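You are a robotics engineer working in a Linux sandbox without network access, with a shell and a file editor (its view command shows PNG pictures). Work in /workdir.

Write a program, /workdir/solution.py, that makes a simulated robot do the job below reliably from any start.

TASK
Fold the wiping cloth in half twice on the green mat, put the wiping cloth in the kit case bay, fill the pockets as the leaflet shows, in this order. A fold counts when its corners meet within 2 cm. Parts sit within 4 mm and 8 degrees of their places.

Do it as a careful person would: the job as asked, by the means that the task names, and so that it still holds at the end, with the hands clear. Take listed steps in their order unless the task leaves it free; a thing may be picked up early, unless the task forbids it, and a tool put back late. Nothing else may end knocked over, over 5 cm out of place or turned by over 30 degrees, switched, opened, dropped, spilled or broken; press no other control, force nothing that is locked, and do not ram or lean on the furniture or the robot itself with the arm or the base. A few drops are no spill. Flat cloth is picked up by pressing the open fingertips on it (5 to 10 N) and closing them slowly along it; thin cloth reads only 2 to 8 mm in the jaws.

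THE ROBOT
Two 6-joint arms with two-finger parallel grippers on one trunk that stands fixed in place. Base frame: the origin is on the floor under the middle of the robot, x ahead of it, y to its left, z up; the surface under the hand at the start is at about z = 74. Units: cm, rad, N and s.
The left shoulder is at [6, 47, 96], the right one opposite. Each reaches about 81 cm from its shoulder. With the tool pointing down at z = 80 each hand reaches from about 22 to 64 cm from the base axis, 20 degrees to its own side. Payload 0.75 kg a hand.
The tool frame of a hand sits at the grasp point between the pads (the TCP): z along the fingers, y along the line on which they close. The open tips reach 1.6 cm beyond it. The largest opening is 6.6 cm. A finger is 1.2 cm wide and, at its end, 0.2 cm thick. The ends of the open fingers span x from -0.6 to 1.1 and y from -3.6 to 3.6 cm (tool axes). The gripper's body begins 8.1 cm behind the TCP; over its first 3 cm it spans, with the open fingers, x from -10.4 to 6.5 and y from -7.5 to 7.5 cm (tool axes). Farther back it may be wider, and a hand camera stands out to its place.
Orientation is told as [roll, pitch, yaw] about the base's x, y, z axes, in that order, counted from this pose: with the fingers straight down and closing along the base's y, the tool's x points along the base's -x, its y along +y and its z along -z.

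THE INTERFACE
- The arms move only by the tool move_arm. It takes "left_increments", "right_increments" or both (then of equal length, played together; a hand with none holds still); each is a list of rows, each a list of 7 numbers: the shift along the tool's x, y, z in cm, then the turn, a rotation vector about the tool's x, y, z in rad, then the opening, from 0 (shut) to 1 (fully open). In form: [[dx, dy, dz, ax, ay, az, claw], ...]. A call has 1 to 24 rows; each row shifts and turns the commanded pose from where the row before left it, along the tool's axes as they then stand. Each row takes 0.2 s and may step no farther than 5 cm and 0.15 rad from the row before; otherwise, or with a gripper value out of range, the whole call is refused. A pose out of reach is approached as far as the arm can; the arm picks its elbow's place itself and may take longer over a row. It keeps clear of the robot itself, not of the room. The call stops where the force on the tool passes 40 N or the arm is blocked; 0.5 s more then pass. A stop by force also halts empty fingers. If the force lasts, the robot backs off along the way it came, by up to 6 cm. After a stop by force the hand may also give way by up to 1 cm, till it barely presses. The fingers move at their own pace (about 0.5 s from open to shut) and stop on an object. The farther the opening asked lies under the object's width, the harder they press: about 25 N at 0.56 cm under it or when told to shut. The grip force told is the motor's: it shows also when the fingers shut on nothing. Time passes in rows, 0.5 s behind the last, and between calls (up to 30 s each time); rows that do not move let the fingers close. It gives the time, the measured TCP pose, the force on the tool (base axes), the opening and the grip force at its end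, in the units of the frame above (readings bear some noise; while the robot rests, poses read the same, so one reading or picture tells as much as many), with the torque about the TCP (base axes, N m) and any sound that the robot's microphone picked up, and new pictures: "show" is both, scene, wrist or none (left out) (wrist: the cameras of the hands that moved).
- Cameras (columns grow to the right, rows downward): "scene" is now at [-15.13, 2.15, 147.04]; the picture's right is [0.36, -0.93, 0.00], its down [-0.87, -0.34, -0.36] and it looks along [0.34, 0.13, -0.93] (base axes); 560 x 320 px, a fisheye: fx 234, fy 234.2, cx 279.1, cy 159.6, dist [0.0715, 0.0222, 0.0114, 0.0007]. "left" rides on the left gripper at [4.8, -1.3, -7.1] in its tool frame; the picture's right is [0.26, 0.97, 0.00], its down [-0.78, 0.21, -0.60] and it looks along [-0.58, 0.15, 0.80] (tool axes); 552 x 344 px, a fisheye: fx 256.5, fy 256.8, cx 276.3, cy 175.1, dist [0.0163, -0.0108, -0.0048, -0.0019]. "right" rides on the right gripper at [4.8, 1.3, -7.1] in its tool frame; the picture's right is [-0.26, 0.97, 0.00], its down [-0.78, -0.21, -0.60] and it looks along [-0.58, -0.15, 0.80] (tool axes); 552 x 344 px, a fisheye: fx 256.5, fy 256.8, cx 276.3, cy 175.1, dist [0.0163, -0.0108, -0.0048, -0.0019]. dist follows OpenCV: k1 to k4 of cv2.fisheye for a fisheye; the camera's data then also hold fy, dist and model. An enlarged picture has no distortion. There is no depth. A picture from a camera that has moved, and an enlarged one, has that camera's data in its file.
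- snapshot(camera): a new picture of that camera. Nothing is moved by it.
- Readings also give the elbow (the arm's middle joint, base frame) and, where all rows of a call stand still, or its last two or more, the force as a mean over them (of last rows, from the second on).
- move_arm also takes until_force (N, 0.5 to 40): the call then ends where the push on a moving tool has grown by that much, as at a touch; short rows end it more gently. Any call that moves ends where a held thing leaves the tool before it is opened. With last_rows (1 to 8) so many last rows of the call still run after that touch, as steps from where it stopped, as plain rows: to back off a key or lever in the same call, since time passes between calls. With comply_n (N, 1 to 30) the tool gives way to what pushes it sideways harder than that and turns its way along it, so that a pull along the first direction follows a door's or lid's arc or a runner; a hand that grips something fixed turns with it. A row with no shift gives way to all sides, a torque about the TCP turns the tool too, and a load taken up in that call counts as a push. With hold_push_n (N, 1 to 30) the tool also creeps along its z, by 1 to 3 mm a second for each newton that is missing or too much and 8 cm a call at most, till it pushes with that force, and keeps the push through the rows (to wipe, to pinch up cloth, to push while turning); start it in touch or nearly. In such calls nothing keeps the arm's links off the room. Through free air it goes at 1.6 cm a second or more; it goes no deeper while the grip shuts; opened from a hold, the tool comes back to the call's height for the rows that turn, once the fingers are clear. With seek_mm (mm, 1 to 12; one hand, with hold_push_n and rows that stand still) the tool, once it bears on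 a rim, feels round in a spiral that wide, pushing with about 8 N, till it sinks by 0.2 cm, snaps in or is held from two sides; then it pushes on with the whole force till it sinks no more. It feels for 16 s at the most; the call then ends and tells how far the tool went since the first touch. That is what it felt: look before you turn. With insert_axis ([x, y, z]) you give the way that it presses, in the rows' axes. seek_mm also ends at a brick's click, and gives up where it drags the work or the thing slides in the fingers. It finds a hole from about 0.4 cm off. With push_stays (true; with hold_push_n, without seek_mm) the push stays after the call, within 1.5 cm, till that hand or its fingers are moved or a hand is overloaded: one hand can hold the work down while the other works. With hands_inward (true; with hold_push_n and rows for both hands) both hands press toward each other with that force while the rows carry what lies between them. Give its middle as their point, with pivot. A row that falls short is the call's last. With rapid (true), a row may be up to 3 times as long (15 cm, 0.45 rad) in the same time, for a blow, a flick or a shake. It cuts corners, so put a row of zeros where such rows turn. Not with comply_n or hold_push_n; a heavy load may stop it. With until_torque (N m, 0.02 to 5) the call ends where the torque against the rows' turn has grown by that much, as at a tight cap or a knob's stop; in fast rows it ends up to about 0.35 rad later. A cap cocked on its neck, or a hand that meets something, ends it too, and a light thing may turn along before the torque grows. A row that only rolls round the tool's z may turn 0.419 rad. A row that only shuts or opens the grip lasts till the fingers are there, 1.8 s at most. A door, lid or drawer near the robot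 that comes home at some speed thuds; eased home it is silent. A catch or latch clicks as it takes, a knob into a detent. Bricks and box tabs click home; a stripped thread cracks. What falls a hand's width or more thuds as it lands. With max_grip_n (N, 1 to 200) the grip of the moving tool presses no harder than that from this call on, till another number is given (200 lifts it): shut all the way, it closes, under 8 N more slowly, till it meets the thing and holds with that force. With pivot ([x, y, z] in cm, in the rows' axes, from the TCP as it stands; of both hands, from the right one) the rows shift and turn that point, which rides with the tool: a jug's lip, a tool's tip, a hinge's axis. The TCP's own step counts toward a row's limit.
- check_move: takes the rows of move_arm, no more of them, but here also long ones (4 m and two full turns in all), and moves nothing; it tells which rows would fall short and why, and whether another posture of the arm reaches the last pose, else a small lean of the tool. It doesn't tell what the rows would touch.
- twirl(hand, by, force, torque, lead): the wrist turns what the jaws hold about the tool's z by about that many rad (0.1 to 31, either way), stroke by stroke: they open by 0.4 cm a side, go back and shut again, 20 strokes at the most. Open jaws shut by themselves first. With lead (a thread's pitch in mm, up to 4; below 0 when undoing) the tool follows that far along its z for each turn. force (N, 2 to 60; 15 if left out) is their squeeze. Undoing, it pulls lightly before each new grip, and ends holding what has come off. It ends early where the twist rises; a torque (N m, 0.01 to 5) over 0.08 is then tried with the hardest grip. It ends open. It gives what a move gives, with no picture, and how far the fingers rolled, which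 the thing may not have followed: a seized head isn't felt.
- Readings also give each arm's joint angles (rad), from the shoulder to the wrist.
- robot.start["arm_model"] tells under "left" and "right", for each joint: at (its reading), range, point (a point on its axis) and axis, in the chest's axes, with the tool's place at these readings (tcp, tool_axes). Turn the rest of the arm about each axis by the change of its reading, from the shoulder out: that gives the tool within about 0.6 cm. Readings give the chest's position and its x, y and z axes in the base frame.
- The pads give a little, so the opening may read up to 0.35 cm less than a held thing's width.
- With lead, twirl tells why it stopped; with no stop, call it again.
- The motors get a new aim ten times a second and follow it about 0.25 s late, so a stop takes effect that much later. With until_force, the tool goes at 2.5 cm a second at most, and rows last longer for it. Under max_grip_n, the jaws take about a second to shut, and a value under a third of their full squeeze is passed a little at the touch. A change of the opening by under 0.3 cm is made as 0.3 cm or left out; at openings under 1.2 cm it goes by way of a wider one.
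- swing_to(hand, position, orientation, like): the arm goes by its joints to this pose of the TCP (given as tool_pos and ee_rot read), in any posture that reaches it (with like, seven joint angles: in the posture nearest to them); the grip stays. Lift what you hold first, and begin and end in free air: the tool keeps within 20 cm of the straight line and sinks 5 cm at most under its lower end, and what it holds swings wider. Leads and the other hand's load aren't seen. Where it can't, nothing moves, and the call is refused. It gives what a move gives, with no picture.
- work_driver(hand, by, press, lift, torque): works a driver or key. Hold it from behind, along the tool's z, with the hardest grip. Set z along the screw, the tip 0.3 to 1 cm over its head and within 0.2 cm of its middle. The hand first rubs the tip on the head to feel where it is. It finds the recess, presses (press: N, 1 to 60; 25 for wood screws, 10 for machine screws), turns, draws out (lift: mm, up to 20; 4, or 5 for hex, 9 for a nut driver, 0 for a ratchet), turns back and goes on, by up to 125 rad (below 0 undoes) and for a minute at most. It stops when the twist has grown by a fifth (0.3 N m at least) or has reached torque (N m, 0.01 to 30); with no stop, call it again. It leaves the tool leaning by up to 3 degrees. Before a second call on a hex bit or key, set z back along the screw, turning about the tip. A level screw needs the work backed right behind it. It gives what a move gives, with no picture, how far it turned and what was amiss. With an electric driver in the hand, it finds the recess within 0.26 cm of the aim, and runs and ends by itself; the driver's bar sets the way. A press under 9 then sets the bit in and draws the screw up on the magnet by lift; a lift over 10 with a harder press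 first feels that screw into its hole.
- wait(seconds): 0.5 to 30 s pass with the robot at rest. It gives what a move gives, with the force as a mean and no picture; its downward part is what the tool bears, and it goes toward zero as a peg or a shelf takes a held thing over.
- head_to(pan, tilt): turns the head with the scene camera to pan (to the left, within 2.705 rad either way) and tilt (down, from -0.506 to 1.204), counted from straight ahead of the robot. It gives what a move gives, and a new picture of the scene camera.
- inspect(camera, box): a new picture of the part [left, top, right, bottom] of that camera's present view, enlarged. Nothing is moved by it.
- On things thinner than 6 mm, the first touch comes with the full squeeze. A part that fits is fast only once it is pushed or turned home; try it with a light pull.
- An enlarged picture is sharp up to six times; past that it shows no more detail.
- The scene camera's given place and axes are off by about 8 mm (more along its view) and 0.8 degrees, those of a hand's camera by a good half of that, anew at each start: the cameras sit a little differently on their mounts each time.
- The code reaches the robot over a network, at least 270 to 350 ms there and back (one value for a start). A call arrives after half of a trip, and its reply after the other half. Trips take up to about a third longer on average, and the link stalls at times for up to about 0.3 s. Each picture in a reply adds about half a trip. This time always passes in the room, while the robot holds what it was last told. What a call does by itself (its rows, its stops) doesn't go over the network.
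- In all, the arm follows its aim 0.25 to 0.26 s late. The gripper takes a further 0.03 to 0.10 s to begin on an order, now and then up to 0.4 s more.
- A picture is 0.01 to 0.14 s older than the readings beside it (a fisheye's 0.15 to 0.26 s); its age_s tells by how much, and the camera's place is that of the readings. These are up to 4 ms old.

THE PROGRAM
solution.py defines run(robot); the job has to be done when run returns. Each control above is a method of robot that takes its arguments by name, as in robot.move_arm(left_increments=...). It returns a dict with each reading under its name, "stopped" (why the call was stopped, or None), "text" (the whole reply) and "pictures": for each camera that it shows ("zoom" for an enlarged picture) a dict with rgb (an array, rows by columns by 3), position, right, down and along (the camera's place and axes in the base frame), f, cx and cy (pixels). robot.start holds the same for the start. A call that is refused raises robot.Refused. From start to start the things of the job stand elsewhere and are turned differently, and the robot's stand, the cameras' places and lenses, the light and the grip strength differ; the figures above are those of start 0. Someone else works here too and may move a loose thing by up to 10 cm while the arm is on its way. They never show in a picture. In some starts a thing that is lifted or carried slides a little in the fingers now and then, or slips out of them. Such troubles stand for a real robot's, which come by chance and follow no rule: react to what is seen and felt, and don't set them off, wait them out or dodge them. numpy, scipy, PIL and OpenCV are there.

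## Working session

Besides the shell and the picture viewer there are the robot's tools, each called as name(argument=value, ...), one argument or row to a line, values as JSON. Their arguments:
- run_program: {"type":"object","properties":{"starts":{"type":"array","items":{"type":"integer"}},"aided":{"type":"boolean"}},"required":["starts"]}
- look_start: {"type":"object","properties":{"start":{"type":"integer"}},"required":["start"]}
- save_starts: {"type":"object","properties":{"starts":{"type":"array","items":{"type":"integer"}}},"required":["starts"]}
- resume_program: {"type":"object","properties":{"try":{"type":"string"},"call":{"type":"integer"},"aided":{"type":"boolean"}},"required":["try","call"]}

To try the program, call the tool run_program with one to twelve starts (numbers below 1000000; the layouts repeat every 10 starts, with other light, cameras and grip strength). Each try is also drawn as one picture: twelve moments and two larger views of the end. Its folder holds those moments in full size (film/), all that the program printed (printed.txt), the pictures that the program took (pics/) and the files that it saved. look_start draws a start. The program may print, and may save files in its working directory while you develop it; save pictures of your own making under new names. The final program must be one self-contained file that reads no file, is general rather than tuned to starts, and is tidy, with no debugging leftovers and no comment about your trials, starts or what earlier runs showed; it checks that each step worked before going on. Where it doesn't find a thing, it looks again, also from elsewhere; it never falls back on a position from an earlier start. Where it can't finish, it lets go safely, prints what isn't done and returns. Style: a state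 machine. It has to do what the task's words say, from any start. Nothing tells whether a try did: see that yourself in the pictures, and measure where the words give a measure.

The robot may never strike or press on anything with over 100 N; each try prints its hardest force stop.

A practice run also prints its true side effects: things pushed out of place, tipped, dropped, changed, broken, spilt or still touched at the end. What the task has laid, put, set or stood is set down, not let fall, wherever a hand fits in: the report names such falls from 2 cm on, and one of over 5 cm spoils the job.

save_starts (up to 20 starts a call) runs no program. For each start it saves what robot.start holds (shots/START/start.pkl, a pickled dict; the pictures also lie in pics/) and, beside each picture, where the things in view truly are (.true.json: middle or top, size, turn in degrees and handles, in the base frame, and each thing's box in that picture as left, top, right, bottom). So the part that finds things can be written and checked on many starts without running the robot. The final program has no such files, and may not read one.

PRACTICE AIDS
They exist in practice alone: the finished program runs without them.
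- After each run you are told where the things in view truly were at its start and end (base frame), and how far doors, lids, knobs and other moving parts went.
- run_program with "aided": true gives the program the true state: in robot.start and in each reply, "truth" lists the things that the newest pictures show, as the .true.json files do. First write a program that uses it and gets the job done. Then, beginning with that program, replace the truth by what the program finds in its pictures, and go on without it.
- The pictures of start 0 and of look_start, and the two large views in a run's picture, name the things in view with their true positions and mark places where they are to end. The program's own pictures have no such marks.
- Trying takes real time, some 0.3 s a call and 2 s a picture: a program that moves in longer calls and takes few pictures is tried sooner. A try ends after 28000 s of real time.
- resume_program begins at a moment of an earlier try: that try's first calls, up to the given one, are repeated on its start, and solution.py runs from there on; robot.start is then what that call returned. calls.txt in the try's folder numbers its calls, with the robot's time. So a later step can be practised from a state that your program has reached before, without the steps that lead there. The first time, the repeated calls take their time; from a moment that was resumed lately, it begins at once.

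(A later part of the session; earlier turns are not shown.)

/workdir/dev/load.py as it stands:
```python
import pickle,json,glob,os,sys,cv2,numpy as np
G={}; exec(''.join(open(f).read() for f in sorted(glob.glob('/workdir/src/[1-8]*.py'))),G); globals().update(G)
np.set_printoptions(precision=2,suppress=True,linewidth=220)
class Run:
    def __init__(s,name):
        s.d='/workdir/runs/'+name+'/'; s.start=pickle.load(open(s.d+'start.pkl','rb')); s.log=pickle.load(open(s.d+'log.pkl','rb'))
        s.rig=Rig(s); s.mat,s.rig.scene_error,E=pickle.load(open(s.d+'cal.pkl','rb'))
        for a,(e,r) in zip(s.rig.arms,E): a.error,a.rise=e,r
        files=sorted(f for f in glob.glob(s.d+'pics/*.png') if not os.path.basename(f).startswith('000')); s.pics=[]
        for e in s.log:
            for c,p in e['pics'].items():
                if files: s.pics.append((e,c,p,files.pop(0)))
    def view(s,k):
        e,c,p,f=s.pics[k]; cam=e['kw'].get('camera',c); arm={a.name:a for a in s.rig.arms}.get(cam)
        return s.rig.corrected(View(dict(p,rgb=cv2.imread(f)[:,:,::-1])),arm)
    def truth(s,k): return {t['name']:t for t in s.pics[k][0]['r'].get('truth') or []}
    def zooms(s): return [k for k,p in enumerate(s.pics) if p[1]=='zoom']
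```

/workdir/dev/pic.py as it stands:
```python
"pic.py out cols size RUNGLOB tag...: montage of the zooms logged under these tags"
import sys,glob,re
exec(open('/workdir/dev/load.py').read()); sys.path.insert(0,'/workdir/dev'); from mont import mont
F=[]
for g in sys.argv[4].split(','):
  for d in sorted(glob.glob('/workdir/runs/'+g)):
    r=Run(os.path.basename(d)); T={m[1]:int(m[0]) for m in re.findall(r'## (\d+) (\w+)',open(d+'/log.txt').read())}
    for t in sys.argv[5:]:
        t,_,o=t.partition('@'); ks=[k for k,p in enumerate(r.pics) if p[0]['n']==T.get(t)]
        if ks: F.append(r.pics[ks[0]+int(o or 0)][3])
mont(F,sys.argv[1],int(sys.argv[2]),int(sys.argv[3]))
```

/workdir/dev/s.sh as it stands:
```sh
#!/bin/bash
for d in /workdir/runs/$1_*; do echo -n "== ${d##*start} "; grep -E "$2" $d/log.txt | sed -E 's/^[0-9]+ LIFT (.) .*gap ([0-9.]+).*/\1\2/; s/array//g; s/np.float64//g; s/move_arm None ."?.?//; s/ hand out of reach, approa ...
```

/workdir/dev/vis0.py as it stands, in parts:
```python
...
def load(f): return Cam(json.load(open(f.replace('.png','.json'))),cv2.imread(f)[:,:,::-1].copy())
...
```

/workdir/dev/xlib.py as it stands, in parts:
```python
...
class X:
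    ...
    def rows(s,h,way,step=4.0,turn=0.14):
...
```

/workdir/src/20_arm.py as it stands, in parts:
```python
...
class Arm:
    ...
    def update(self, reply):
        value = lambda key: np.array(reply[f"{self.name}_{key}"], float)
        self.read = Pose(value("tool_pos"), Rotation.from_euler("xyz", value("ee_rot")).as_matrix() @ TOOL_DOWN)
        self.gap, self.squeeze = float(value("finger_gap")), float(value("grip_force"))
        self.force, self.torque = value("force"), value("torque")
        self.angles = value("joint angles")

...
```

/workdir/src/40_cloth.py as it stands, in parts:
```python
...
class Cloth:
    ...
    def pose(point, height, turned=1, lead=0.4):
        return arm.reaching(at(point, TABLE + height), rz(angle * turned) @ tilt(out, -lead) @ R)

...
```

```bash
cd /workdir; for r in 020 021 022 023; do echo RUN $r; dev/s.sh $r 'VAR|MISS2|MISS3' 130; done | cut -c1-420; echo; dev/s.sh 014 'VAR|MISS' 130 | cut -c1-420
```

```text
RUN 020
== 405 VAR 6.6 15 0 -1|MISS2 [[0.2, 6.1], [-4.7, -11.0], [2.4, 0.8], [2.1, 4.2]] pairs [ 2.9 13.8 17.8 3.7] diag [ 5.7 16.8]|MISS3 pairs [13. 14.7 7.3 4.5] diag [12.5 15.6] 0.29 78.7|
== 414 VAR 5.2 15 0 -1|MISS2 [[-9.2, 9.4], [2.1, -7.4], [2.6, -0.4], [4.6, -1.7]] pairs [17.7 7. 20.2 2.4] diag [15.3 6.2]|MISS3 pairs [12.4 10.2 2.3 1.6] diag [12. 10.8] 0.29 79.1|
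== 420 VAR 6.6 24 0 -1|MISS2 [[-1.5, -5.3], [4.6, -1.4], [-1.6, 3.7], [-1.4, 2.9]] pairs [8.7 8. 7.2 3.1] diag [9. 8.]|MISS3 pairs [8.7 7.3 9.4 3. ] diag [5.9 6.6] 0.29 78.0|
== 437 VAR 5.2 24 0 -1|
== 501 VAR 6.6 15 1 -1|MISS2 [[-9.5, 8.0], [-0.8, -9.2], [4.5, 2.5], [5.9, -1.1]] pairs [17.9 12.8 19.3 3.9] diag [15. 10.5]|MISS3 pairs [14.5 7.7 7.6 1.9] diag [14.5 7.2] 0.29 79.4|
== 513 VAR 5.2 15 1 -1|MISS2 [[-0.6, 6.6], [-2.1, -9.1], [-1.9, 2.1], [4.7, 0.3]] pairs [ 8.2 11.2 15.8 6.9] diag [ 4.7 11.6]|MISS3 pairs [10.4 5.1 8.2 4.7] diag [6.9 9.4] 0.3 80.2|
== 526 VAR 6.6 24 1 -1|
== 532 VAR 5.2 24 1 -1|MISS2 [[1.4, 7.9], [-5.0, -10.0], [4.7, -0.0], [-1.1, 2.2]] pairs [ 7.8 14. 19. 7.1] diag [ 8.7 13.6]|MISS3 pairs [10. 8.7 5.9 3.4] diag [13.3 6. ] 0.28 79.3|
RUN 021
== 605 VAR 1.0 12 0|
== 611 VAR 2.0 12 0|MISS2 [[1.5, -0.1], [-0.2, 0.7], [-0.9, -0.7], [-0.4, -0.1]] pairs [2. 1.6 1.9 0.9] diag [2.5 0.9]|
== 620 VAR 1.0 20 0|
== 637 VAR 2.0 20 0|MISS2 [[1.6, -0.2], [0.4, 1.2], [-1.2, -0.4], [-0.8, -0.8]] pairs [2.5 2.3 1.9 0.6] diag [2.9 2.3]|
== 644 VAR 1.0 12 1|MISS2 [[4.4, 3.2], [1.7, 6.5], [-3.9, -3.9], [-2.2, -5.7]] pairs [11.1 11.8 4.3 2.5] diag [10.9 12.8]|
== 653 VAR 2.0 12 1|MISS2 [[0.1, -0.6], [1.3, 1.2], [2.0, 0.5], [-3.4, -1.3]] pairs [3.6 1.6 2.3 5.7] diag [2.2 5.4]|
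== 666 VAR 1.0 20 1|MISS2 [[-0.3, -1.5], [2.2, 2.7], [0.4, 0.0], [-2.2, -1.4]] pairs [1.9 3.2 4.9 3. ] diag [1.7 6. ]|
== 672 VAR 2.0 20 1|MISS2 [[3.3, 0.4], [-2.6, -0.0], [-2.4, -0.6], [1.8, 0.3]] pairs [1.5 0.7 5.9 4.3] diag [5.8 4.4]|
== 708 VAR 1.0 12 0|MISS2 [[5.8, 3.0], [-2.8, 5.7], [-2.6, -3.2], [-0.4, -5.4]] pairs [10.4 8.9 9. 3.1] diag [10.4 11.4]|
== 749 VAR 1.0 12 1|MISS2 [[1.9, 2.8], [1.6, 3.2], [0.6, -1.8], [-4.1, -4.2]] pairs [9.2 5.1 0.5 5.3] diag [4.8 9.3]|
RUN 022
== 801 VAR A 0|MISS2 [[6.8, 3.8], [-5.9, 3.8], [-0.7, -1.2], [-0.1, -6.3]] pairs [12.2 7.2 12.7 5.1] diag [ 9. 11.6]|MISS3 [[3.4, 9.1], [-6.2, 6.6], [1.4, -0.0], [1.4, -15.6]] pairs [24.8 10.1 10. 15.6] diag [ 9.4 23.4] 0.4 79.4|
== 812 VAR B 0|MISS2 [[4.9, 14.3], [-2.4, 5.5], [-3.6, -11.1], [1.0, -8.6]] pairs [23.2 16.6 11.4 5.2] diag [26.8 14.5]|MISS3 [[-0.5, 10.5], [-0.4, -0.3], [-1.6, -4.7], [2.5, -5.5]] pairs [16.3 5.8 10.8 5.3] diag [15.6 5.9] 0.25 81.5|
== 823 VAR C 0|MISS2 [[7.4, 6.1], [0.0, 1.8], [-8.5, -1.2], [1.1, -6.7]] pairs [14.3 9. 8.6 11.1] diag [17.5 8.6]|MISS3 [[-1.2, 10.3], [1.6, 3.5], [1.1, -0.2], [-1.4, -13.6]] pairs [24. 3.7 7.5 13.6] diag [10.9 17.4] 0.35 79.0|
== 834 VAR F 0|MISS2 [[3.7, 1.4], [-1.2, 3.4], [-2.0, -3.0], [-0.3, -2.0]] pairs [5.3 6.8 5.7 2. ] diag [7.2 5.9]|MISS3 [[2.7, 6.6], [0.7, -0.0], [-2.6, -2.9], [-0.8, -3.7]] pairs [11. 4.4 7. 2.2] diag [11. 3.9] 0.27 78.6|
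== 847 VAR A 1|MISS2 [[-0.7, 9.1], [-2.8, 7.0], [1.2, -9.0], [2.4, -7.2]] pairs [16.6 16.5 3. 2.2] diag [18.2 15.1]|MISS3 [[1.4, 8.8], [-1.3, 7.4], [-0.9, -8.8], [0.8, -7.3]] pairs [16.2 16.2 3. 2.2] diag [17.8 14.8] 0.32 77.6|
== 858 VAR B 1|MISS2 [[4.3, 14.4], [-3.6, 3.7], [-0.8, -8.8], [0.1, -9.3]] pairs [24.1 12.8 13.3 1. ] diag [23.8 13.5]|MISS3 [[2.9, 12.1], [-0.5, 0.2], [-1.1, -5.5], [-1.3, -6.7]] pairs [19.2 5.7 12.4 1.1] diag [18.1 6.9] 0.27 78.3|
== 869 VAR C 1|MISS2 [[6.6, 0.3], [-6.0, 10.8], [-3.4, -3.4], [2.7, -7.7]] pairs [ 8.9 14.4 16.4 7.5] diag [10.7 20.4]|MISS3 [[9.2, 6.1], [-12.0, 8.5], [-2.3, -1.5], [5.0, -13.1]] pairs [19.9 14. 21.5 13.7] diag [14.1 27.5] 0.48 80.0|
== 870 VAR F 1|MISS2 [[4.5, -2.0], [-2.3, 0.8], [-4.0, 0.4], [1.8, 0.8]] pairs [3.9 1.7 7.3 5.8] diag [8.8 4.1]|MISS3 [[-0.4, -2.0], [-2.1, 1.6], [-3.1, 4.3], [5.5, -3.9]] pairs [ 6.2 3. 4. 11.9] diag [6.9 9.4] 0.26 78.2|
== 885 VAR A 0|MISS2 [[6.7, 8.5], [-4.7, 6.9], [-3.9, -9.2], [1.8, -6.1]] pairs [15.4 16.1 11.5 6.5] diag [20.6 14.5]|MISS3 [[8.1, 5.6], [-3.6, 6.9], [-5.4, -7.0], [0.9, -5.5]] pairs [13.3 14. 11.8 6.4] diag [18.5 13.2] 0.3 77.8|
== 896 VAR B 0|MISS2 [[4.5, 3.4], [-2.3, -1.8], [-3.9, -3.8], [1.6, 2.3]] pairs [3.1 2.5 8.6 8.1] diag [11. 5.7]|MISS3 [[2.7, 10.0], [-2.0, -8.7], [-3.8, -8.1], [3.0, 6.8]] pairs [ 4.1 2.1 19.2 16.7] diag [19.3 16.4] 0.31 79.4|
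== 921 VAR C 0|
== 972 VAR F 1|MISS2 [[1.0, -0.4], [0.2, 0.2], [-0.7, 0.4], [-0.4, -0.0]] pairs [1.5 0.9 1. 0.7] diag [1.9 0.7]|MISS3 [[0.9, -0.4], [0.0, 0.5], [-0.7, 1.1], [-0.2, -1.2]] pairs [1.3 0.9 1.3 2.3] diag [2.2 1.7] 0.27 77.2|
RUN 023
== 301 VAR 1.5 4.6|
== 309 VAR 1.5 4.6|
== 310 VAR 2.5 4.6|
== 312 VAR 2.5 4.6|
== 323 VAR 3.3 4.6|MISS2 [[-0.0, -2.8], [-1.3, -1.1], [-0.0, -0.2], [1.4, 4.1]] pairs [7. 1.7 2.4 4.8] diag [3.1 5.9]|MISS3 [[-0.5, -1.6], [-1.4, -1.3], [0.0, -0.5], [1.9, 3.4]] pairs [5.6 1.7 1.2 4.4] diag [1.8 5.7] 0.27 77.3|
== 325 VAR 3.3 4.6|MISS2 [[-0.4, -3.8], [0.2, -4.4], [4.2, 5.8], [-3.9, 2.4]] pairs [ 7.2 10.9 0.8 8.7] diag [10.6 7.9]|MISS3 [[-1.7, -3.3], [-0.9, -5.2], [3.5, 4.4], [-0.9, 4.1]] pairs [ 7.4 10.5 2.1 4.5] diag [9.3 9.2] 0.31 77.4|
== 334 VAR 1.5 6|MISS2 [[0.4, -7.9], [3.1, -6.6], [2.2, 7.2], [-5.6, 7.2]] pairs [16.2 13.8 3. 7.9] diag [15.2 16.3]|MISS3 [[3.1, -12.8], [5.2, -11.9], [-1.7, 15.8], [-6.5, 8.9]] pairs [23.7 28.5 2.3 8.3] diag [28.9 23.9] 0.39 79.9|
== 336 VAR 1.5 6|
== 341 VAR 2.5 6|MISS2 [[-1.7, -0.9], [-0.2, -0.5], [1.3, 0.0], [0.6, 1.4]] pairs [3.3 1.6 1.6 1.6] diag [3.1 2.1]|MISS3 [[-13.4, 16.2], [3.3, -6.6], [5.3, -5.9], [4.9, -3.7]] pairs [27.1 2.1 28.2 2.2] diag [29. 3.3] 0.36 78.8|
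== 347 VAR 2.5 6|
== 352 VAR 3.3 6|MISS2 [[-2.0, -2.3], [1.1, 0.6], [2.2, 2.3], [-1.2, -0.5]] pairs [2. 2. 4.2 4.4] diag [6.2 2.5]|MISS3 [[-0.7, 7.7], [0.4, -3.3], [1.9, -1.3], [-1.6, -3.1]] pairs [10.8 2.4 11. 3.9] diag [9.4 2. ] 0.27 77.3|
== 358 VAR 3.3 6|MISS2 [[-3.2, -2.8], [1.3, 0.9], [2.9, 2.1], [-0.9, -0.1]] pairs [3.5 2. 5.8 4.4] diag [7.8 2.4]|MISS3 [[-3.2, -1.7], [1.3, 0.3], [2.6, 1.7], [-0.7, -0.3]] pairs [2.8 2.2 4.9 4. ] diag [6.8 2.1] 0.3 77.7|

== 600 VAR 4.8 0.3|MISS1 [[1.6, 15.6], [2.3, -15.6], [-0.6, -16.2], [0.6, 16.2]]|MISS2 [[-4.3, 3.4], [-0.3, 7.7], [1.8, 8.4], [-5.6, 2.1]]|VAR3 0|
== 614 VAR 4.3 0|MISS1 [[1.6, 15.3], [1.8, -15.5], [-1.4, -16.1], [1.1, 16.0]]|
== 625 VAR 4.3 0.3|MISS1 [[1.1, 15.1], [1.7, -16.0], [-1.3, -16.2], [1.0, 16.1]]|MISS2 [[-5.9, 7.3], [-0.8, 7.3], [-0.2, 8.6], [-3.3, 2.6]]|VAR3 0|
== 637 VAR 4.8 0|MISS1 [[2.7, 16.1], [1.9, -15.4], [-0.2, -15.8], [0.1, 16.1]]|
== 704 VAR 4.8 0.3|MISS1 [[2.5, 15.7], [1.9, -15.8], [-2.8, -16.0], [2.6, 15.5]]|
== 715 VAR 4.3 0|MISS1 [[1.4, 14.9], [1.7, -15.4], [-1.4, -16.2], [1.1, 16.1]]|MISS2 [[-2.8, 7.9], [-1.7, 5.3], [-1.3, 9.1], [-2.8, 4.8]]|VAR3 1|
== 723 VAR 4.3 0.3|
== 731 VAR 4.8 0|MISS1 [[2.0, 15.6], [2.6, -15.7], [-0.6, -16.2], [0.6, 16.1]]|MISS2 [[-5.8, 7.0], [0.1, 7.7], [0.1, 9.3], [-4.2, 5.1]]|VAR3 1|
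```

```bash
cd /workdir; cat dev/e20.py; tail -42 dev/prim8.py; python3 - <<'E'
import pickle
for r in ['024_start401','024_start552']:
    L=pickle.load(open('/workdir/runs/'+r+'/log.pkl','rb'))
    print(len(L),sum(e['wall'] for e in L),L[-1]['r'].get('t'),[ (n,round(sum(e['wall'] for e in L if e['name']==n))) for n in set(e['name'] for e in L)])
E
```

```text
def main(robot):
    rig=Rig(robot); mat=survey(rig); L,R=rig.arms; v=NO//10%10; Y=[7,2,2,3,3,2,3,4.5,2,2][NO%10]
    inset=[1.5,2.5,3.3][v%3]; op=[4.6,6][v//3%2]; note('VAR',inset,op)
    C=first_fold(rig,mat,Y)
    if C is None: return
    x=-unit((C[0]+C[3]-C[1]-C[2])*[1,1,0]); y=np.cross(UP,x); c=C.mean(0); lo,hi=scan(rig,c,y,-4,22,z=74.3,w=44); note('edges',lo,hi)
    T={R:at(c+y*(lo+inset),74.35),L:at(c+y*(hi-1.8),74.35)}; d=np.array([-1.,0,0])
    P={a:gather_plan(tipped(T[a],leaned(a,T[a],heading(x)+1.571*a.side,.22)),op) for a in T}
    rig.move({a:[a.upright([38,a.side*25,97],0),Pose(at(p[0][0].p+y*a.side*8,90),p[0][0].R)] for a,p in P.items()},opening=op)
    close_along(rig,P,11)
    if not lay(rig,T,{a:P[a][0][-1].R for a in P},op/2-.6,d,-heading(x),np.array([max(mat[0]-18,30),Y,0]),'2'): return
    release(rig,{R:d,L:d}); rig.move({a:[Pose(at(a.pose.p+[3,10*a.side,0],94),a.pose.R),a.upright([36,30*a.side,98],0),a.upright([34,33*a.side,98],-.8*a.side)] for a in rig.arms})
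    C=cloth(rig,'fold2',np.array([38,Y,74]),30); note('MISS2',(C-C.mean(0))[:,:2].round(1).tolist(),spread(C))
    c=C.mean(0)-[7.5,0,0]; y=np.array([0,1.,0]); lo,hi=scan(rig,c,y,-5,22,z=74.3); e=c+y*lo
    P={R:scoop_plan(R,e,y,0,6.6,1.3,0,.55,.9)}; g=P[R][0][0]
    rig.move({R:[Pose(at(g.p,88),g.R)]},opening=6.6)
    close_along(rig,P,10); low_drag(rig,-y,2)
    if c[0]>45: slide(rig,{a:c+y*a.side*12 for a in rig.arms},c,[mat[0]-4.5,Y],-heading(x),74.15,4,.02); park(rig); C=cloth(rig,'placed',c,44); c=C.mean(0); x,y=axes(C)
    d=np.array([1.,0,0]); T={a:at(c+y*a.side*14.1,74.15) for a in rig.arms}
    G={a:tipped(T[a],leaned(a,T[a],heading(x)-1.571*a.side,0)) for a in T}
    rig.move({a:[Pose(at(g.p,84),g.R)] for a,g in G.items()},opening=4.3); close_along(rig,{a:gather_plan(G[a],4.3) for a in G},6)
    if not lay(rig,T,{a:G[a].R for a in G},1.75,d,-heading(x),np.array([X+8.5,Y,0]),"1",.25,thick=.15,taut=.995): return
    release(rig,{a:d for a in G},(1.5,2.4)); away(rig)
    c=np.array([X,Y,74]); C=cloth(rig,'fold1',c,44); note('MISS1',(C[3]-C[0])[:2],(C[2]-C[1])[:2])
    y=unit((C[0]+C[3]-C[1]-C[2])*[1,1,0]); c=C.mean(0)+np.cross(y,UP)*8
    slide(rig,{L:c+y*11,R:c-y*(7 if Y>5 else 9.5)},c,[max(mat[0]-5.5,40),Y],np.pi-heading(y)+.08,74.3,4); park(rig)
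    C=cloth(rig,'turned',c,44); note('MISS1',(C[3]-C[0])[:2],(C[2]-C[1])[:2]); return C
def low_drag(rig,d,deep,lead=.3):
    R=rig.right; bay=TRUTH['kit case bay']; B=np.array(bay['top']); k=(B-TRUTH['kit case']['centre'])*[1,1,0]; ax=unit(np.cross(UP,k))
    to=min([ax,-ax,unit(k),-unit(k)],key=lambda x:abs(wrap(heading(x)+1.571))); half=12.2 if abs(to@ax)>.5 else 9.7
    m=tip_of(R); yaw=heading(d)+1.571; dy=wrap(heading(to)-heading(d)); rim=B-to*half; end=B+to*(half-3.2-deep*.5)
    def pose(p,h,dy,lean=lead): return tip_pose(R,at(p,TABLE+h),rz(dy)@tilt(d,-lean)@rz(yaw)@TOOL_DOWN)
    A=rim-to*5; first=np.clip(wrap(heading(A-m)-heading(d)),-1,1) if norm((A-m)[:2])>4 else dy
    rig.move({R:[pose(m+d*.5,5,0,.4)]},step=1,still=1); state(rig,'LIFT',[R]); cloth(rig,'lift3',m-d*5,30)
    rig.move({R:[pose((m+A)/2,3.5,first,.4),pose(A,5,(first+dy)/2,.4)]},step=1.2,still=1)
    rig.move({R:[pose(rim-to*2.5,5.8,dy,.4)]},step=1.2,still=1); rig.settle({R:pose(rim-to*2.5,5.8,dy,.4)},.4); state(rig,'rim',[R])
    rig.move({R:[pose(rim+to*6,5.5,dy,.4)]},step=1.2,still=1); cloth(rig,'half3',rim,36); state(rig,'over',[R])
    rig.move({R:[pose(end-to*3,4.2,dy),pose(end,3.3,dy)]},step=1.2,still=1); cloth(rig,'in3',B,36); state(rig,'in',[R])
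    rig.move({R:[pose(end+to*.3,1.6,dy)]},step=1,still=1)
    rig.play({R:[(to*0,np.zeros(3),o) for o in (1.8,2.8,2.8)]})
    rig.move({R:[Pose(R.pose.p+to*.7+UP*4,R.pose.R),Pose(R.pose.p+to*2+UP*12,R.pose.R)]},step=1.2)
    rig.move({R:[R.upright([25,-55,102],0)]}); C=cloth(rig,'bay',B,36); note('MISS3',((C-C.mean(0))@rz(dy))[:,:2].round(1).tolist(),spread(C),TRUTH['wiping cloth']['lies_open'],TRUTH['wiping cloth']['top_z'])
def release(rig,ways,rel=(1.8,2.8)):
    rig.play({a:[(w*g/2,Z3,o) for g,o in zip(np.diff((0,)+rel),rel)]+[(w*0,Z3,rel[-1])] for a,w in ways.items()})
    rig.move({a:[tip_pose(a,tip_of(a)+w*1.5+UP*2,a.pose.R),tip_pose(a,tip_of(a)+w*2+UP*10,a.pose.R)] for a,w in ways.items()},step=1.2)
def slide(rig,P,c,to,dyaw,z,force=4,stretch=.04):
    c,to=at(c,z),at(to,z); k=int(max(abs(dyaw)*12,norm(to-c))/1.2)+2; ts=np.linspace(0,1,k+1)
    way={a:[c+(to-c)*t+rz(dyaw*t)@(at(P[a],z)-c)*(1+stretch*min(1,4*t)) for t in ts] for a in P}; G={}
    for a in P:
        need=np.array([[l for l in np.arange(0,1.1,.03) if easy(a,tipped(p,a.upright(p,0,l).R))][0] for p in way[a]])
        lean=need[0]+(need[-1]-need[0])*ts; lean+=(need-lean).max()+.03*(need.max()>0)
        G[a]=[tipped(p,a.upright(p,-1.2*a.side,l).R) for p,l in zip(way[a],lean)]
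    up=lambda h:{a:[Pose(G[a][0].p+UP*h,G[a][0].R)] for a in P}
    rig.move(up(8),opening=0); rig.move(up(2),step=2,still=1); rig.move(up(.6),step=.5,still=1)
    rig.grip(P,[0]*6,hold_push_n=force)
    Q={a:[a.reading_of(g) for g in G[a]] for a in P}
    rig.play({a:[(h.p-g.p,turn_of(h.R@g.R.T),0) for g,h in zip(Q[a],Q[a][1:])]+[(Z3,Z3,0)] for a in P},hold_push_n=force)
    state(rig,'slid',P); rise(rig,P,9,step=2)
def away(rig): rig.move({a:[tip_pose(a,at(a.pose.p+[0,8*a.side,0],92),a.pose.R),a.upright([34,33*a.side,98],-.8*a.side)] for a in rig.arms})
104 684.2794313430786 None [('snapshot', 35), ('head_to', 4), ('move_arm', 618), ('inspect', 27)]
104 597.1043300628662 None [('snapshot', 30), ('head_to', 4), ('move_arm', 529), ('inspect', 34)]
```

```bash
cd /workdir; grep -A22 'def edge_pinch2' dev/prim2.py; grep -A8 'def sideways' dev/prim2.py; for d in runs/017_*; do echo == $d; grep -E 'laid|LIFT|fold2' $d/log.txt | grep -vE 'laid1|laid3' | cut -c1-120 | sed -n '5,10p'; done
```

```text
def edge_pinch2(rig,E,n,op,force,thick,margin=.8):
    "E: arm -> (edge point, R)"
    G={a:tipped(at(e+n*(op/2-margin),TABLE+thick/2+.5*abs(R[2,0])),tilt(n,thick/op+.01)@R) for a,(e,R) in E.items()}
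    rig.move({a:[reachy(a,at(g.p,86)-[3,0,0],g.R),Pose(at(g.p,80.5),g.R)] for a,g in G.items()},opening=op)
    press(rig,G,op,force)
    k=int((op-1.3)/.45); gaps=list(np.linspace(op,1.3,k+1))+[0,0,0]
    rows={a:[(n*(g0-g1)/2,np.zeros(3),g1) for g0,g1 in zip(gaps,gaps[1:])] for a in G}
    if not rig.play(rows,hold_push_n=force): rig.grip(G,[0]*4,hold_push_n=force)
    state(rig,'shut',G); D={a:(tip_of(a)-E[a][0])@n for a in G}; note('   depth',np.array(list(D.values()))); return D
def sideways(a,p,n,least):
    "closing line along n, leaning outward about it as far as the reach needs"
    out=np.cross(n,UP); out=out*np.sign(out[1])*a.side; yaw=heading(-out)
    for lean in np.arange(least,.9,.02):
        R=tilt(-out,lean)@rz(yaw)@TOOL_DOWN
        if norm(at(p,74.3)-R[:,2]*(a.HAND+TIP)-a.shoulder)<59: break
    return R
def reachy(a,p,R,axis=None):
    p=np.asarray(p,float); b=toward(a.bearing(p)); y=unit(R[:,1]*[1,1,0]); d=unit(b-.5*y*(b@y))
    for lean in np.arange(0,1.3,.02):
        Q=turn(np.cross(d,UP)*lean)@R
        if easy(a,Pose(p,Q)): break
    return Pose(p,Q)
def easy(a,g): return norm(g.p-g.R[:,2]*a.HAND-a.shoulder)<59 and a.inverse(g)[1]<1.16
--
def edge_pinch2(rig,E,op,force,thick,margin=.9):
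    "E: arm -> (edge point, inward direction, R)"
    G={a:tipped(at(e+n*(op/2-margin),TABLE+thick/2+.5*abs(R[2,0])),tilt(n,thick/op+.01)@R) for a,(e,n,R) in E.items()}
    rig.move({a:[reachy(a,at(g.p,86)-[3,0,0],g.R),Pose(at(g.p,80.5),g.R)] for a,g in G.items()},opening=op)
    press(rig,G,op,force)
    k=int((op-1.3)/.45); gaps=list(np.linspace(op,1.3,k+1))+[0,0,0]
    rows={a:[(E[a][1]*(g0-g1)/2,np.zeros(3),g1) for g0,g1 in zip(gaps,gaps[1:])] for a in G}
    if not rig.play(rows,hold_push_n=force): rig.grip(G,[0]*4,hold_push_n=force)
    state(rig,'shut',G); note('   depth',np.array([(tip_of(a)-E[a][0])@E[a][1] for a in G]))
def sideways(a,p,n,least):
    "closing line along n, leaning outward about it as far as the reach needs"
    out=np.cross(n,UP); out=out*np.sign(out[1])*a.side; yaw=heading(-out)
    for lean in np.arange(least,.9,.02):
        R=tilt(-out,lean)@rz(yaw)@TOOL_DOWN
        if norm(at(p,74.3)-R[:,2]*(a.HAND+TIP)-a.shoulder)<59: break
    return R
def reachy(a,p,R,axis=None):
    p=np.asarray(p,float); b=toward(a.bearing(p)); y=unit(R[:,1]*[1,1,0]); d=unit(b-.5*y*(b@y))
--
def sideways(a,p,n,least):
    "closing line along n, leaning outward about it as far as the reach needs"
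    out=np.cross(n,UP); out=out*np.sign(out[1])*a.side; yaw=heading(-out)
    for lean in np.arange(least,.9,.02):
        R=tilt(-out,lean)@rz(yaw)@TOOL_DOWN
        if easy(a,tipped(at(p,74.3),R)) and easy(a,tipped(at(p,79),R)): break
    return R
def edge_pinch2(rig,E,op,force,thick,margin=.9):
    "E: arm -> (edge point, inward direction, R)"
== runs/017_start201
67 LIFT l [50.29  6.99 76.22] tilt [  2.2 -28.5] F [ 4.7 -3.7 -0.2] Tx -0.08 gap 0.32 22.2
67 LIFT r [49.97 -4.68 76.35] tilt [-5.9 28.6] F [8.4 5.  0.3] Tx -0.11 gap 0.23 22.0
76 laid l [28.34  7.51 77.21] tilt [  6.3 -29.3] F [-0.5  0.1  6. ] Tx -0.00 gap 0.32 22.4
76 laid r [29.72 -4.58 77.36] tilt [-1.8 30. ] F [-3.1 -1.1  2.9] Tx 0.13 gap 0.23 22.1
## 77 laid2 [[28.6, 8.3, 75.1], [24.7, 8.4, 74.1], [24.0, 8.9, 75.0], [28.7, 6.6, 76.3]] 0.26 78.1 [1.2 2.1 4.  4.6 4.9 
## 81 fold2 [[24.4, 8.3, 76.1], [24.6, 8.4, 74.1], [23.9, 9.1, 74.5], [23.4, 7.3, 74.1]] 0.27 76.9 [1.1 1.6 1.9 1.9 2.  
== runs/017_start212
67 LIFT l [49.72  6.41 76.23] tilt [  1.4 -28.3] F [ 6.8 -5.5 -0.7] Tx 0.08 gap 0.7 21.1
67 LIFT r [50.3  -4.55 76.44] tilt [-5.1 28.7] F [8.1 5.3 0.3] Tx -0.12 gap 0.36 33.0
76 laid l [30.74  6.67 77.26] tilt [  5.5 -29.5] F [-1.4 -9.9  2.9] Tx 0.23 gap 0.36 32.8
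76 laid r [31.06 -4.86 77.66] tilt [-0.9 30.5] F [-1.1 11.4  6.1] Tx -0.05 gap 0.36 33.3
## 77 laid2 [[31.0, 7.7, 75.2], [27.2, 8.5, 74.1], [27.8, 9.6, 74.3], [31.0, 8.1, 75.6]] 0.25 78.0 [0.6 1.3 3.8 3.8 4.  
## 81 fold2 [[26.5, 7.1, 75.9], [26.8, 7.8, 74.1], [27.4, 8.9, 74.3], [25.6, 6.9, 76.2]] 0.26 77.8 [1.  1.3 2.  2.6 2.6 
== runs/017_start224
67 LIFT l [47.66  6.94 76.32] tilt [  1.3 -28.7] F [ 5.7 -5.1 -2. ] Tx -0.13 gap 0.45 33.3
67 LIFT r [48.87 -3.76 76.07] tilt [-5.  28.6] F [ 6.   5.7 -0.8] Tx 0.01 gap 0.25 32.7
76 laid l [30.57  1.48 78.1 ] tilt [  6.  -30.5] F [-1.   0.   1.9] Tx 0.18 gap 0.45 33.6
76 laid r [32.64 -6.32 77.66] tilt [-0.5 30.4] F [-0.3  0.4  1.4] Tx 0.12 gap 0.25 33.0
## 77 laid2 [[30.5, 2.8, 75.6], [27.3, 2.9, 74.1], [27.3, 3.6, 74.6], [30.2, 1.7, 77.7]] 0.24 78.7 [0.9 2.4 3.4 3.5 4.7 
## 81 fold2 [[26.8, 3.1, 76.2], [27.2, 2.9, 74.1], [27.2, 3.9, 74.3], [25.5, 2.9, 74.3]] 0.27 77.1 [1.  1.7 2.  2.1 2.1 
== runs/017_start235
67 LIFT l [49.12  6.61 76.39] tilt [  1.4 -28.4] F [ 5.7 -3.7 -0.3] Tx -0.10 gap 0.68 28.0
67 LIFT r [49.97 -5.33 76.26] tilt [-5.2 28.2] F [8.  4.7 0.2] Tx -0.09 gap 0.41 10.6
76 laid l [31.53  4.82 77.29] tilt [  5.6 -29.8] F [-0.1  0.4  2.6] Tx 0.14 gap 0.46 20.2
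76 laid r [33.56 -7.31 77.33] tilt [-0.9 30.4] F [-1.3  0.   1.6] Tx -0.06 gap 0.41 10.3
## 77 laid2 [[31.3, 5.3, 75.4], [28.6, 5.3, 74.1], [28.7, 6.9, 75.1], [31.2, 5.1, 77.3]] 0.27 78.1 [1.9 1.9 3.  3.1 3.8 
## 81 fold2 [[29.1, 4.3, 76.0], [28.6, 5.1, 74.1], [28.5, 6.8, 74.8], [27.5, 5.5, 75.2]] 0.27 77.3 [1.6 1.7 1.8 2.1 2.2 
== runs/017_start260
75 LIFT l [51.07  5.55 76.29] tilt [ -2.8 -28.8] F [ 6.8 -7.4  0. ] Tx 0.18 gap 0.44 19.7
75 LIFT r [50.94 -5.12 76.27] tilt [-1.1 28.7] F [6.3 4.7 0.1] Tx 0.03 gap 0.42 20.3
84 laid l [28.47  8.37 77.38] tilt [  1.5 -30.1] F [-3.  -4.6  4.3] Tx -0.08 gap 0.39 20.2
84 laid r [27.67 -3.05 77.25] tilt [ 2.9 30.1] F [-1.8  4.7  4.1] Tx 0.03 gap 0.42 19.5
## 85 laid2 [[28.4, 10.4, 76.8], [25.3, 10.0, 74.1], [25.9, 10.4, 75.2], [28.7, 9.3, 77.5]] 0.26 77.6 [1.3 1.3 3.  3.8 4
## 89 fold2 [[26.7, 11.3, 75.4], [25.8, 10.1, 74.1], [26.3, 10.7, 74.7], [25.3, 10.0, 75.7]] 0.26 76.9 [1.  1.  1.6 1.7 
== runs/017_start343
75 LIFT l [49.71 -4.93 81.29] tilt [ -9.7 -47.7] F [-9.5  6.8  1.8] Tx -0.10 gap 0.0 25.8
75 LIFT r [52.47 -5.61 78.6 ] tilt [ 7.8 29. ] F [ 2.8 -0.2  0.2] Tx -0.17 gap 0.0 25.7
== runs/017_start356
67 LIFT l [46.7   8.33 76.26] tilt [  1.6 -28.6] F [ 4.6 -3.4 -1.5] Tx 0.16 gap 0.35 7.4
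67 LIFT r [46.96 -4.29 76.38] tilt [-5.2 28.5] F [ 6.1  4.5 -0.1] Tx -0.07 gap 0.33 4.9
76 laid l [29.28  8.62 77.03] tilt [  5.6 -28.9] F [-2.5  2.2  1.7] Tx -0.15 gap 0.35 7.3
76 laid r [30.89 -4.32 77.55] tilt [-0.8 30.3] F [-0.6 -1.1  2.1] Tx 0.01 gap 0.31 3.8
## 77 laid2 [[29.2, 9.1, 75.0], [26.0, 7.9, 74.1], [25.2, 9.3, 74.1], [28.6, 10.3, 78.1]] 0.27 78.3 [1.6 3.4 3.5 4.1 5.3
## 81 fold2 [[25.0, 7.3, 75.7], [26.0, 8.2, 74.1], [25.4, 9.8, 74.1], [24.1, 9.2, 74.2]] 0.28 77.7 [1.4 1.7 2.1 2.1 2.6 
== runs/017_start377
75 LIFT l [48.43  6.98 76.24] tilt [ -1.5 -28.5] F [ 6.6 -4.2 -0.5] Tx 0.08 gap 0.35 5.8
75 LIFT r [47.15 -4.78 76.13] tilt [-2.3 28.5] F [ 6.1  5.2 -0.7] Tx -0.09 gap 0.32 28.7
84 laid l [32.14  7.59 77.26] tilt [  2.6 -30.1] F [-0.8 -0.1  3.6] Tx -0.08 gap 0.35 5.4
84 laid r [31.   -4.25 77.33] tilt [ 2.4 30.1] F [-0.2 -0.4  3. ] Tx -0.17 gap 0.32 28.9
## 85 laid2 [[32.6, 8.3, 75.1], [28.5, 8.7, 74.1], [28.3, 9.5, 74.9], [32.1, 8.5, 78.3]] 0.25 78.3 [1.1 3.2 4.2 4.5 5.2 
## 89 fold2 [[28.3, 9.0, 76.1], [29.2, 9.0, 74.1], [28.9, 9.9, 74.3], [27.0, 9.7, 74.1]] 0.27 76.9 [1.  1.9 2.1 2.2 2.3 
```

```bash
cd /workdir; python3 - <<'E'
exec(open('/workdir/dev/load.py').read())
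import re
for n in (401,436,451,503,552,425,527,540,538):
    r=Run('024_start%d'%n); T={m[1]:int(m[0]) for m in re.findall(r'## (\d+) (\w+)',open(r.d+'/log.txt').read())}
    k=[k for k,p in enumerate(r.pics) if p[0]['n']==T['fold2']][0]
    e=r.pics[k-1][0]; C=np.array(r.truth(k-1)['wiping cloth']['own_corners'])
    a=r.rig.right; a.update(r.log[e['n']-2]['r']); print(n,e['n'],'gap',a.gap,'c0',C[0]-a.tip,'c3',C[3]-a.tip, end=' ')
    a.update(r.log[e['n']+2]['r']); C=np.array(r.truth(k)['wiping cloth']['own_corners']); print('land',a.tip,'end c0',C[0]-a.tip,'c3',C[3]-a.tip)
E
```

```text
401 61 gap 0.27 c0 [ 0.24 -2.06  0.15] c3 [-0.36 -1.66  2.95] land [31.17 -2.94 75.93] end c0 [ 1.93 -2.46 -1.03] c3 [ 1.13 -2.66  0.67]
436 61 gap 0.34 c0 [ 1.08 -1.38 -0.28] c3 [-0.02 -0.88  0.02] land [30.67 -6.65 75.79] end c0 [ 1.83 -1.65 -0.89] c3 [ 0.33 -2.25 -0.99]
451 61 gap 0.42 c0 [ 0.11 -1.76 -0.  ] c3 [-0.29 -1.66  2.8 ] land [27.83 -4.72 76.65] end c0 [ 3.27 -1.78 -1.45] c3 [-4.13 -2.78 -2.05]
503 61 gap 0.27 c0 [ 0.86 -1.83  0.26] c3 [ 0.26 -1.33  3.06] land [30.15 -8.44 76.12] end c0 [ 3.35 -1.56 -1.32] c3 [-4.15 -3.26 -1.82]
552 61 gap 0.32 c0 [ 5.82  4.9  -3.86] c3 [ 6.02  3.   -2.86] land [30.17 -6.36 76.78] end c0 [ 4.63 -0.24 -1.88] c3 [-3.77 -2.34 -2.08]
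425 61 gap 0.61 c0 [ 3.15 -5.16  1.93] c3 [ 2.75 -6.06  2.63] land [29.96 -2.01 75.76] end c0 [-4.96 -7.09 -0.36] c3 [-5.86 -7.39 -0.96]
527 61 gap 0.33 c0 [ 2.94 -6.27  0.91] c3 [ 3.84 -5.27  1.91] land [29.37 -2.76 75.69] end c0 [-1.17 -7.74  0.41] c3 [-3.27 -8.04  0.71]
540 61 gap 0.4 c0 [ 1.91 -4.33  0.55] c3 [ 2.21 -4.03  1.85] land [28.48 -2.56 75.82] end c0 [-2.48 -5.54  0.08] c3 [-3.68 -5.64 -0.82]
538 61 gap 0.3 c0 [-0.46 -2.23  0.43] c3 [-0.96 -0.03  3.83] land [33.31 -5.24 75.69] end c0 [-2.41 -1.06  0.41] c3 [-8.31  0.54 -1.59]
```

```bash
cd /workdir; grep VAR runs/017_*/log.txt; python3 - <<'E'
exec(open('/workdir/dev/load.py').read())
for nm,n0 in (('017_start201',76),('017_start235',76),('024_start503',64)):
    r=Run(nm); a=r.rig.left if nm<'02' else r.rig.right
    for e in r.log[n0-2:n0+4]:
        if e['name']!='move_arm': continue
        R=a.read.R; rows=np.array(e['kw'][a.name+'_increments']); a.update(e['r'])
        print(nm,e['n'],'tip',a.tip,'z',a.pose.R[:,2],'y',a.pose.R[:,1],'gap',a.gap,len(rows),(rows[:,6]*6.6).round(1)[:6])
E
python3 dev/pic.py view/a.png 4 420 '017_start201,017_start235' up2 laid2 fold2; python3 dev/pic.py view/b.png 4 420 '024_start503,024_start401' fold2@-1 fold2
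```

```text
runs/017_start201/log.txt:VAR 0.3 1.5 0 4
runs/017_start212/log.txt:VAR 0.7 1.5 0 4
runs/017_start224/log.txt:VAR 0.3 2.1 0 4
runs/017_start235/log.txt:VAR 0.7 2.1 0 4
runs/017_start260/log.txt:VAR 0.3 2.1 0 8
runs/017_start343/log.txt:VAR 0.3 1.5 1 8
runs/017_start356/log.txt:VAR 0.7 1.5 1 8
runs/017_start377/log.txt:VAR 0.7 2.1 1 8
017_start201 75 tip [29.03  6.13 78.13] z [ 0.13 -0.53 -0.83] y [0.99 0.13 0.07] gap 0.32 4 [0. 0. 0. 0.]
017_start201 76 tip [28.52  6.69 75.85] z [ 0.11 -0.51 -0.85] y [0.99 0.14 0.04] gap 0.32 6 [0. 0. 0. 0. 0. 0.]
017_start201 78 tip [28.94  7.02 75.39] z [ 0.11 -0.5  -0.86] y [0.99 0.14 0.05] gap 1.54 2 [1.5 1.5]
017_start201 79 tip [27.16  6.8  84.47] z [ 0.09 -0.49 -0.86] y [0.99 0.13 0.02] gap 1.52 13 [1.5 1.5 1.5 1.5 1.5 1.5]
017_start201 80 tip [34.36 32.23 97.34] z [ 0.02 -0.02 -1.  ] y [ 0.72  0.69 -0.  ] gap 1.52 10 [1.5 1.5 1.5 1.5 1.5 1.5]
017_start235 75 tip [32.23  3.77 78.04] z [ 0.12 -0.53 -0.84] y [0.99 0.12 0.06] gap 0.43 4 [0. 0. 0. 0.]
017_start235 76 tip [31.69  3.99 75.93] z [ 0.1  -0.52 -0.85] y [0.99 0.11 0.05] gap 0.46 6 [0. 0. 0. 0. 0. 0.]
017_start235 78 tip [32.49  4.4  75.56] z [ 0.1  -0.51 -0.86] y [0.99 0.1  0.05] gap 2.05 2 [2.1 2.1]
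017_start235 79 tip [29.1   4.01 83.52] z [ 0.07 -0.49 -0.87] y [0.99 0.12 0.02] gap 2.05 12 [2.1 2.1 2.1 2.1 2.1 2.1]
017_start235 80 tip [34.33 31.79 98.05] z [ 0.03 -0.01 -1.  ] y [0.73 0.68 0.01] gap 2.05 10 [2.1 2.1 2.1 2.1 2.1 2.1]
024_start503 63 tip [30.63 -8.31 77.8 ] z [ 0.26  0.21 -0.94] y [0.96 0.08 0.28] gap 0.27 4 [0. 0. 0. 0.]
024_start503 64 tip [30.15 -8.44 76.12] z [ 0.25  0.2  -0.95] y [0.96 0.09 0.27] gap 0.27 6 [0. 0. 0. 0. 0. 0.]
024_start503 65 tip [31.37 -8.5  76.26] z [ 0.24  0.19 -0.95] y [0.96 0.1  0.26] gap 3.36 4 [1.5 2.8 3.4 3.4]
024_start503 66 tip [28.76 -8.83 77.42] z [ 0.23  0.18 -0.96] y [0.96 0.09 0.25] gap 3.36 5 [3.4 3.4 3.4 3.4 3.4]
024_start503 67 tip [27.53 -9.02 85.22] z [ 0.17  0.17 -0.97] y [0.98 0.1  0.19] gap 3.36 6 [3.4 3.4 3.4 3.4 3.4 3.4]
024_start503 68 tip [ 28.96 -12.36  90.56] z [ 0.17  0.19 -0.97] y [0.98 0.09 0.19] gap 3.36 2 [3.4 3.4]
```

View /workdir/view/a.png

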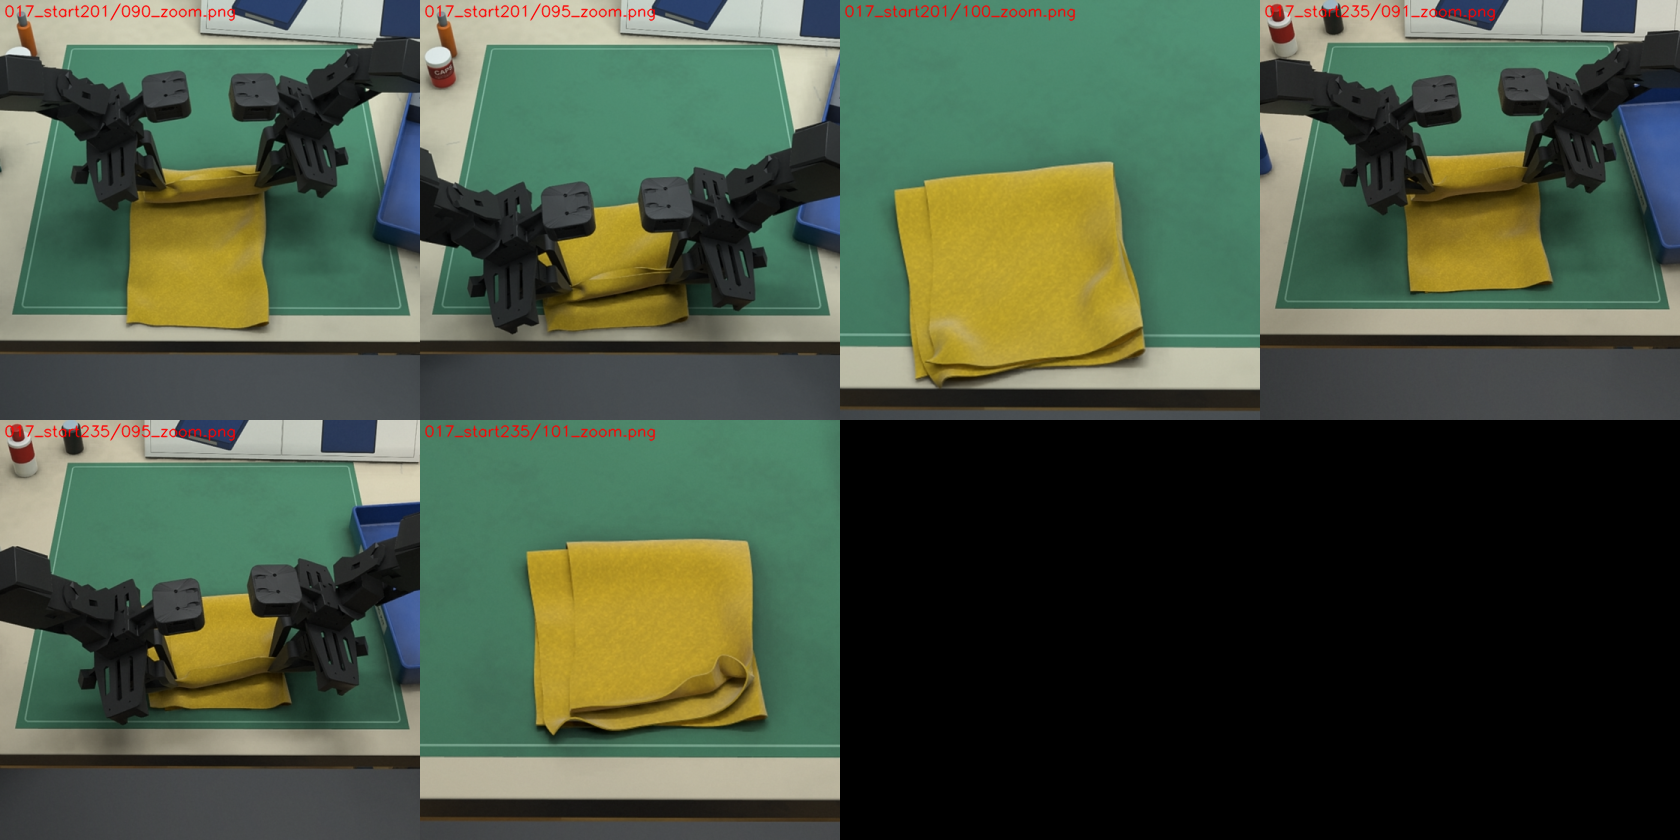

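```bash
cd /workdir; cat dev/res.py; ls -d runs/018* runs/019*; ls runs/018*/; head -5 runs/024_start503/calls.txt; sed -n 58,70p runs/024_start503/calls.txt | cut -c1-160
```

```text
def resume(robot,run):
    d='/workdir/runs/'+run+'/'; robot.start=pickle.load(open(d+'start.pkl','rb')); rig=Rig(robot)
    mat,rig.scene_error,E=pickle.load(open(d+'cal.pkl','rb'))
    rig.aim_head(0,.8)
    for a,(e,r) in zip(rig.arms,E): a.error,a.rise,a.aim,a.opening=e,r,a.read.R,a.gap
    return rig,mat
runs/018_start377
runs/019_start377
calls.txt
film
film.png
log.pkl
log.txt
pics
printed.txt
solution.py
start.pkl
1 2.5 s move_arm
2 3.9 s head_to
3 4.4 s inspect
4 8.0 s move_arm
5 8.3 s snapshot
58 119.0 s move_arm
59 121.1 s move_arm
60 124.6 s move_arm
61 124.9 s inspect
62 127.3 s move_arm
63 128.9 s move_arm
64 131.0 s move_arm
65 132.7 s move_arm
66 134.6 s move_arm
67 136.6 s move_arm
68 137.9 s move_arm
69 142.5 s move_arm
70 142.9 s inspect
```

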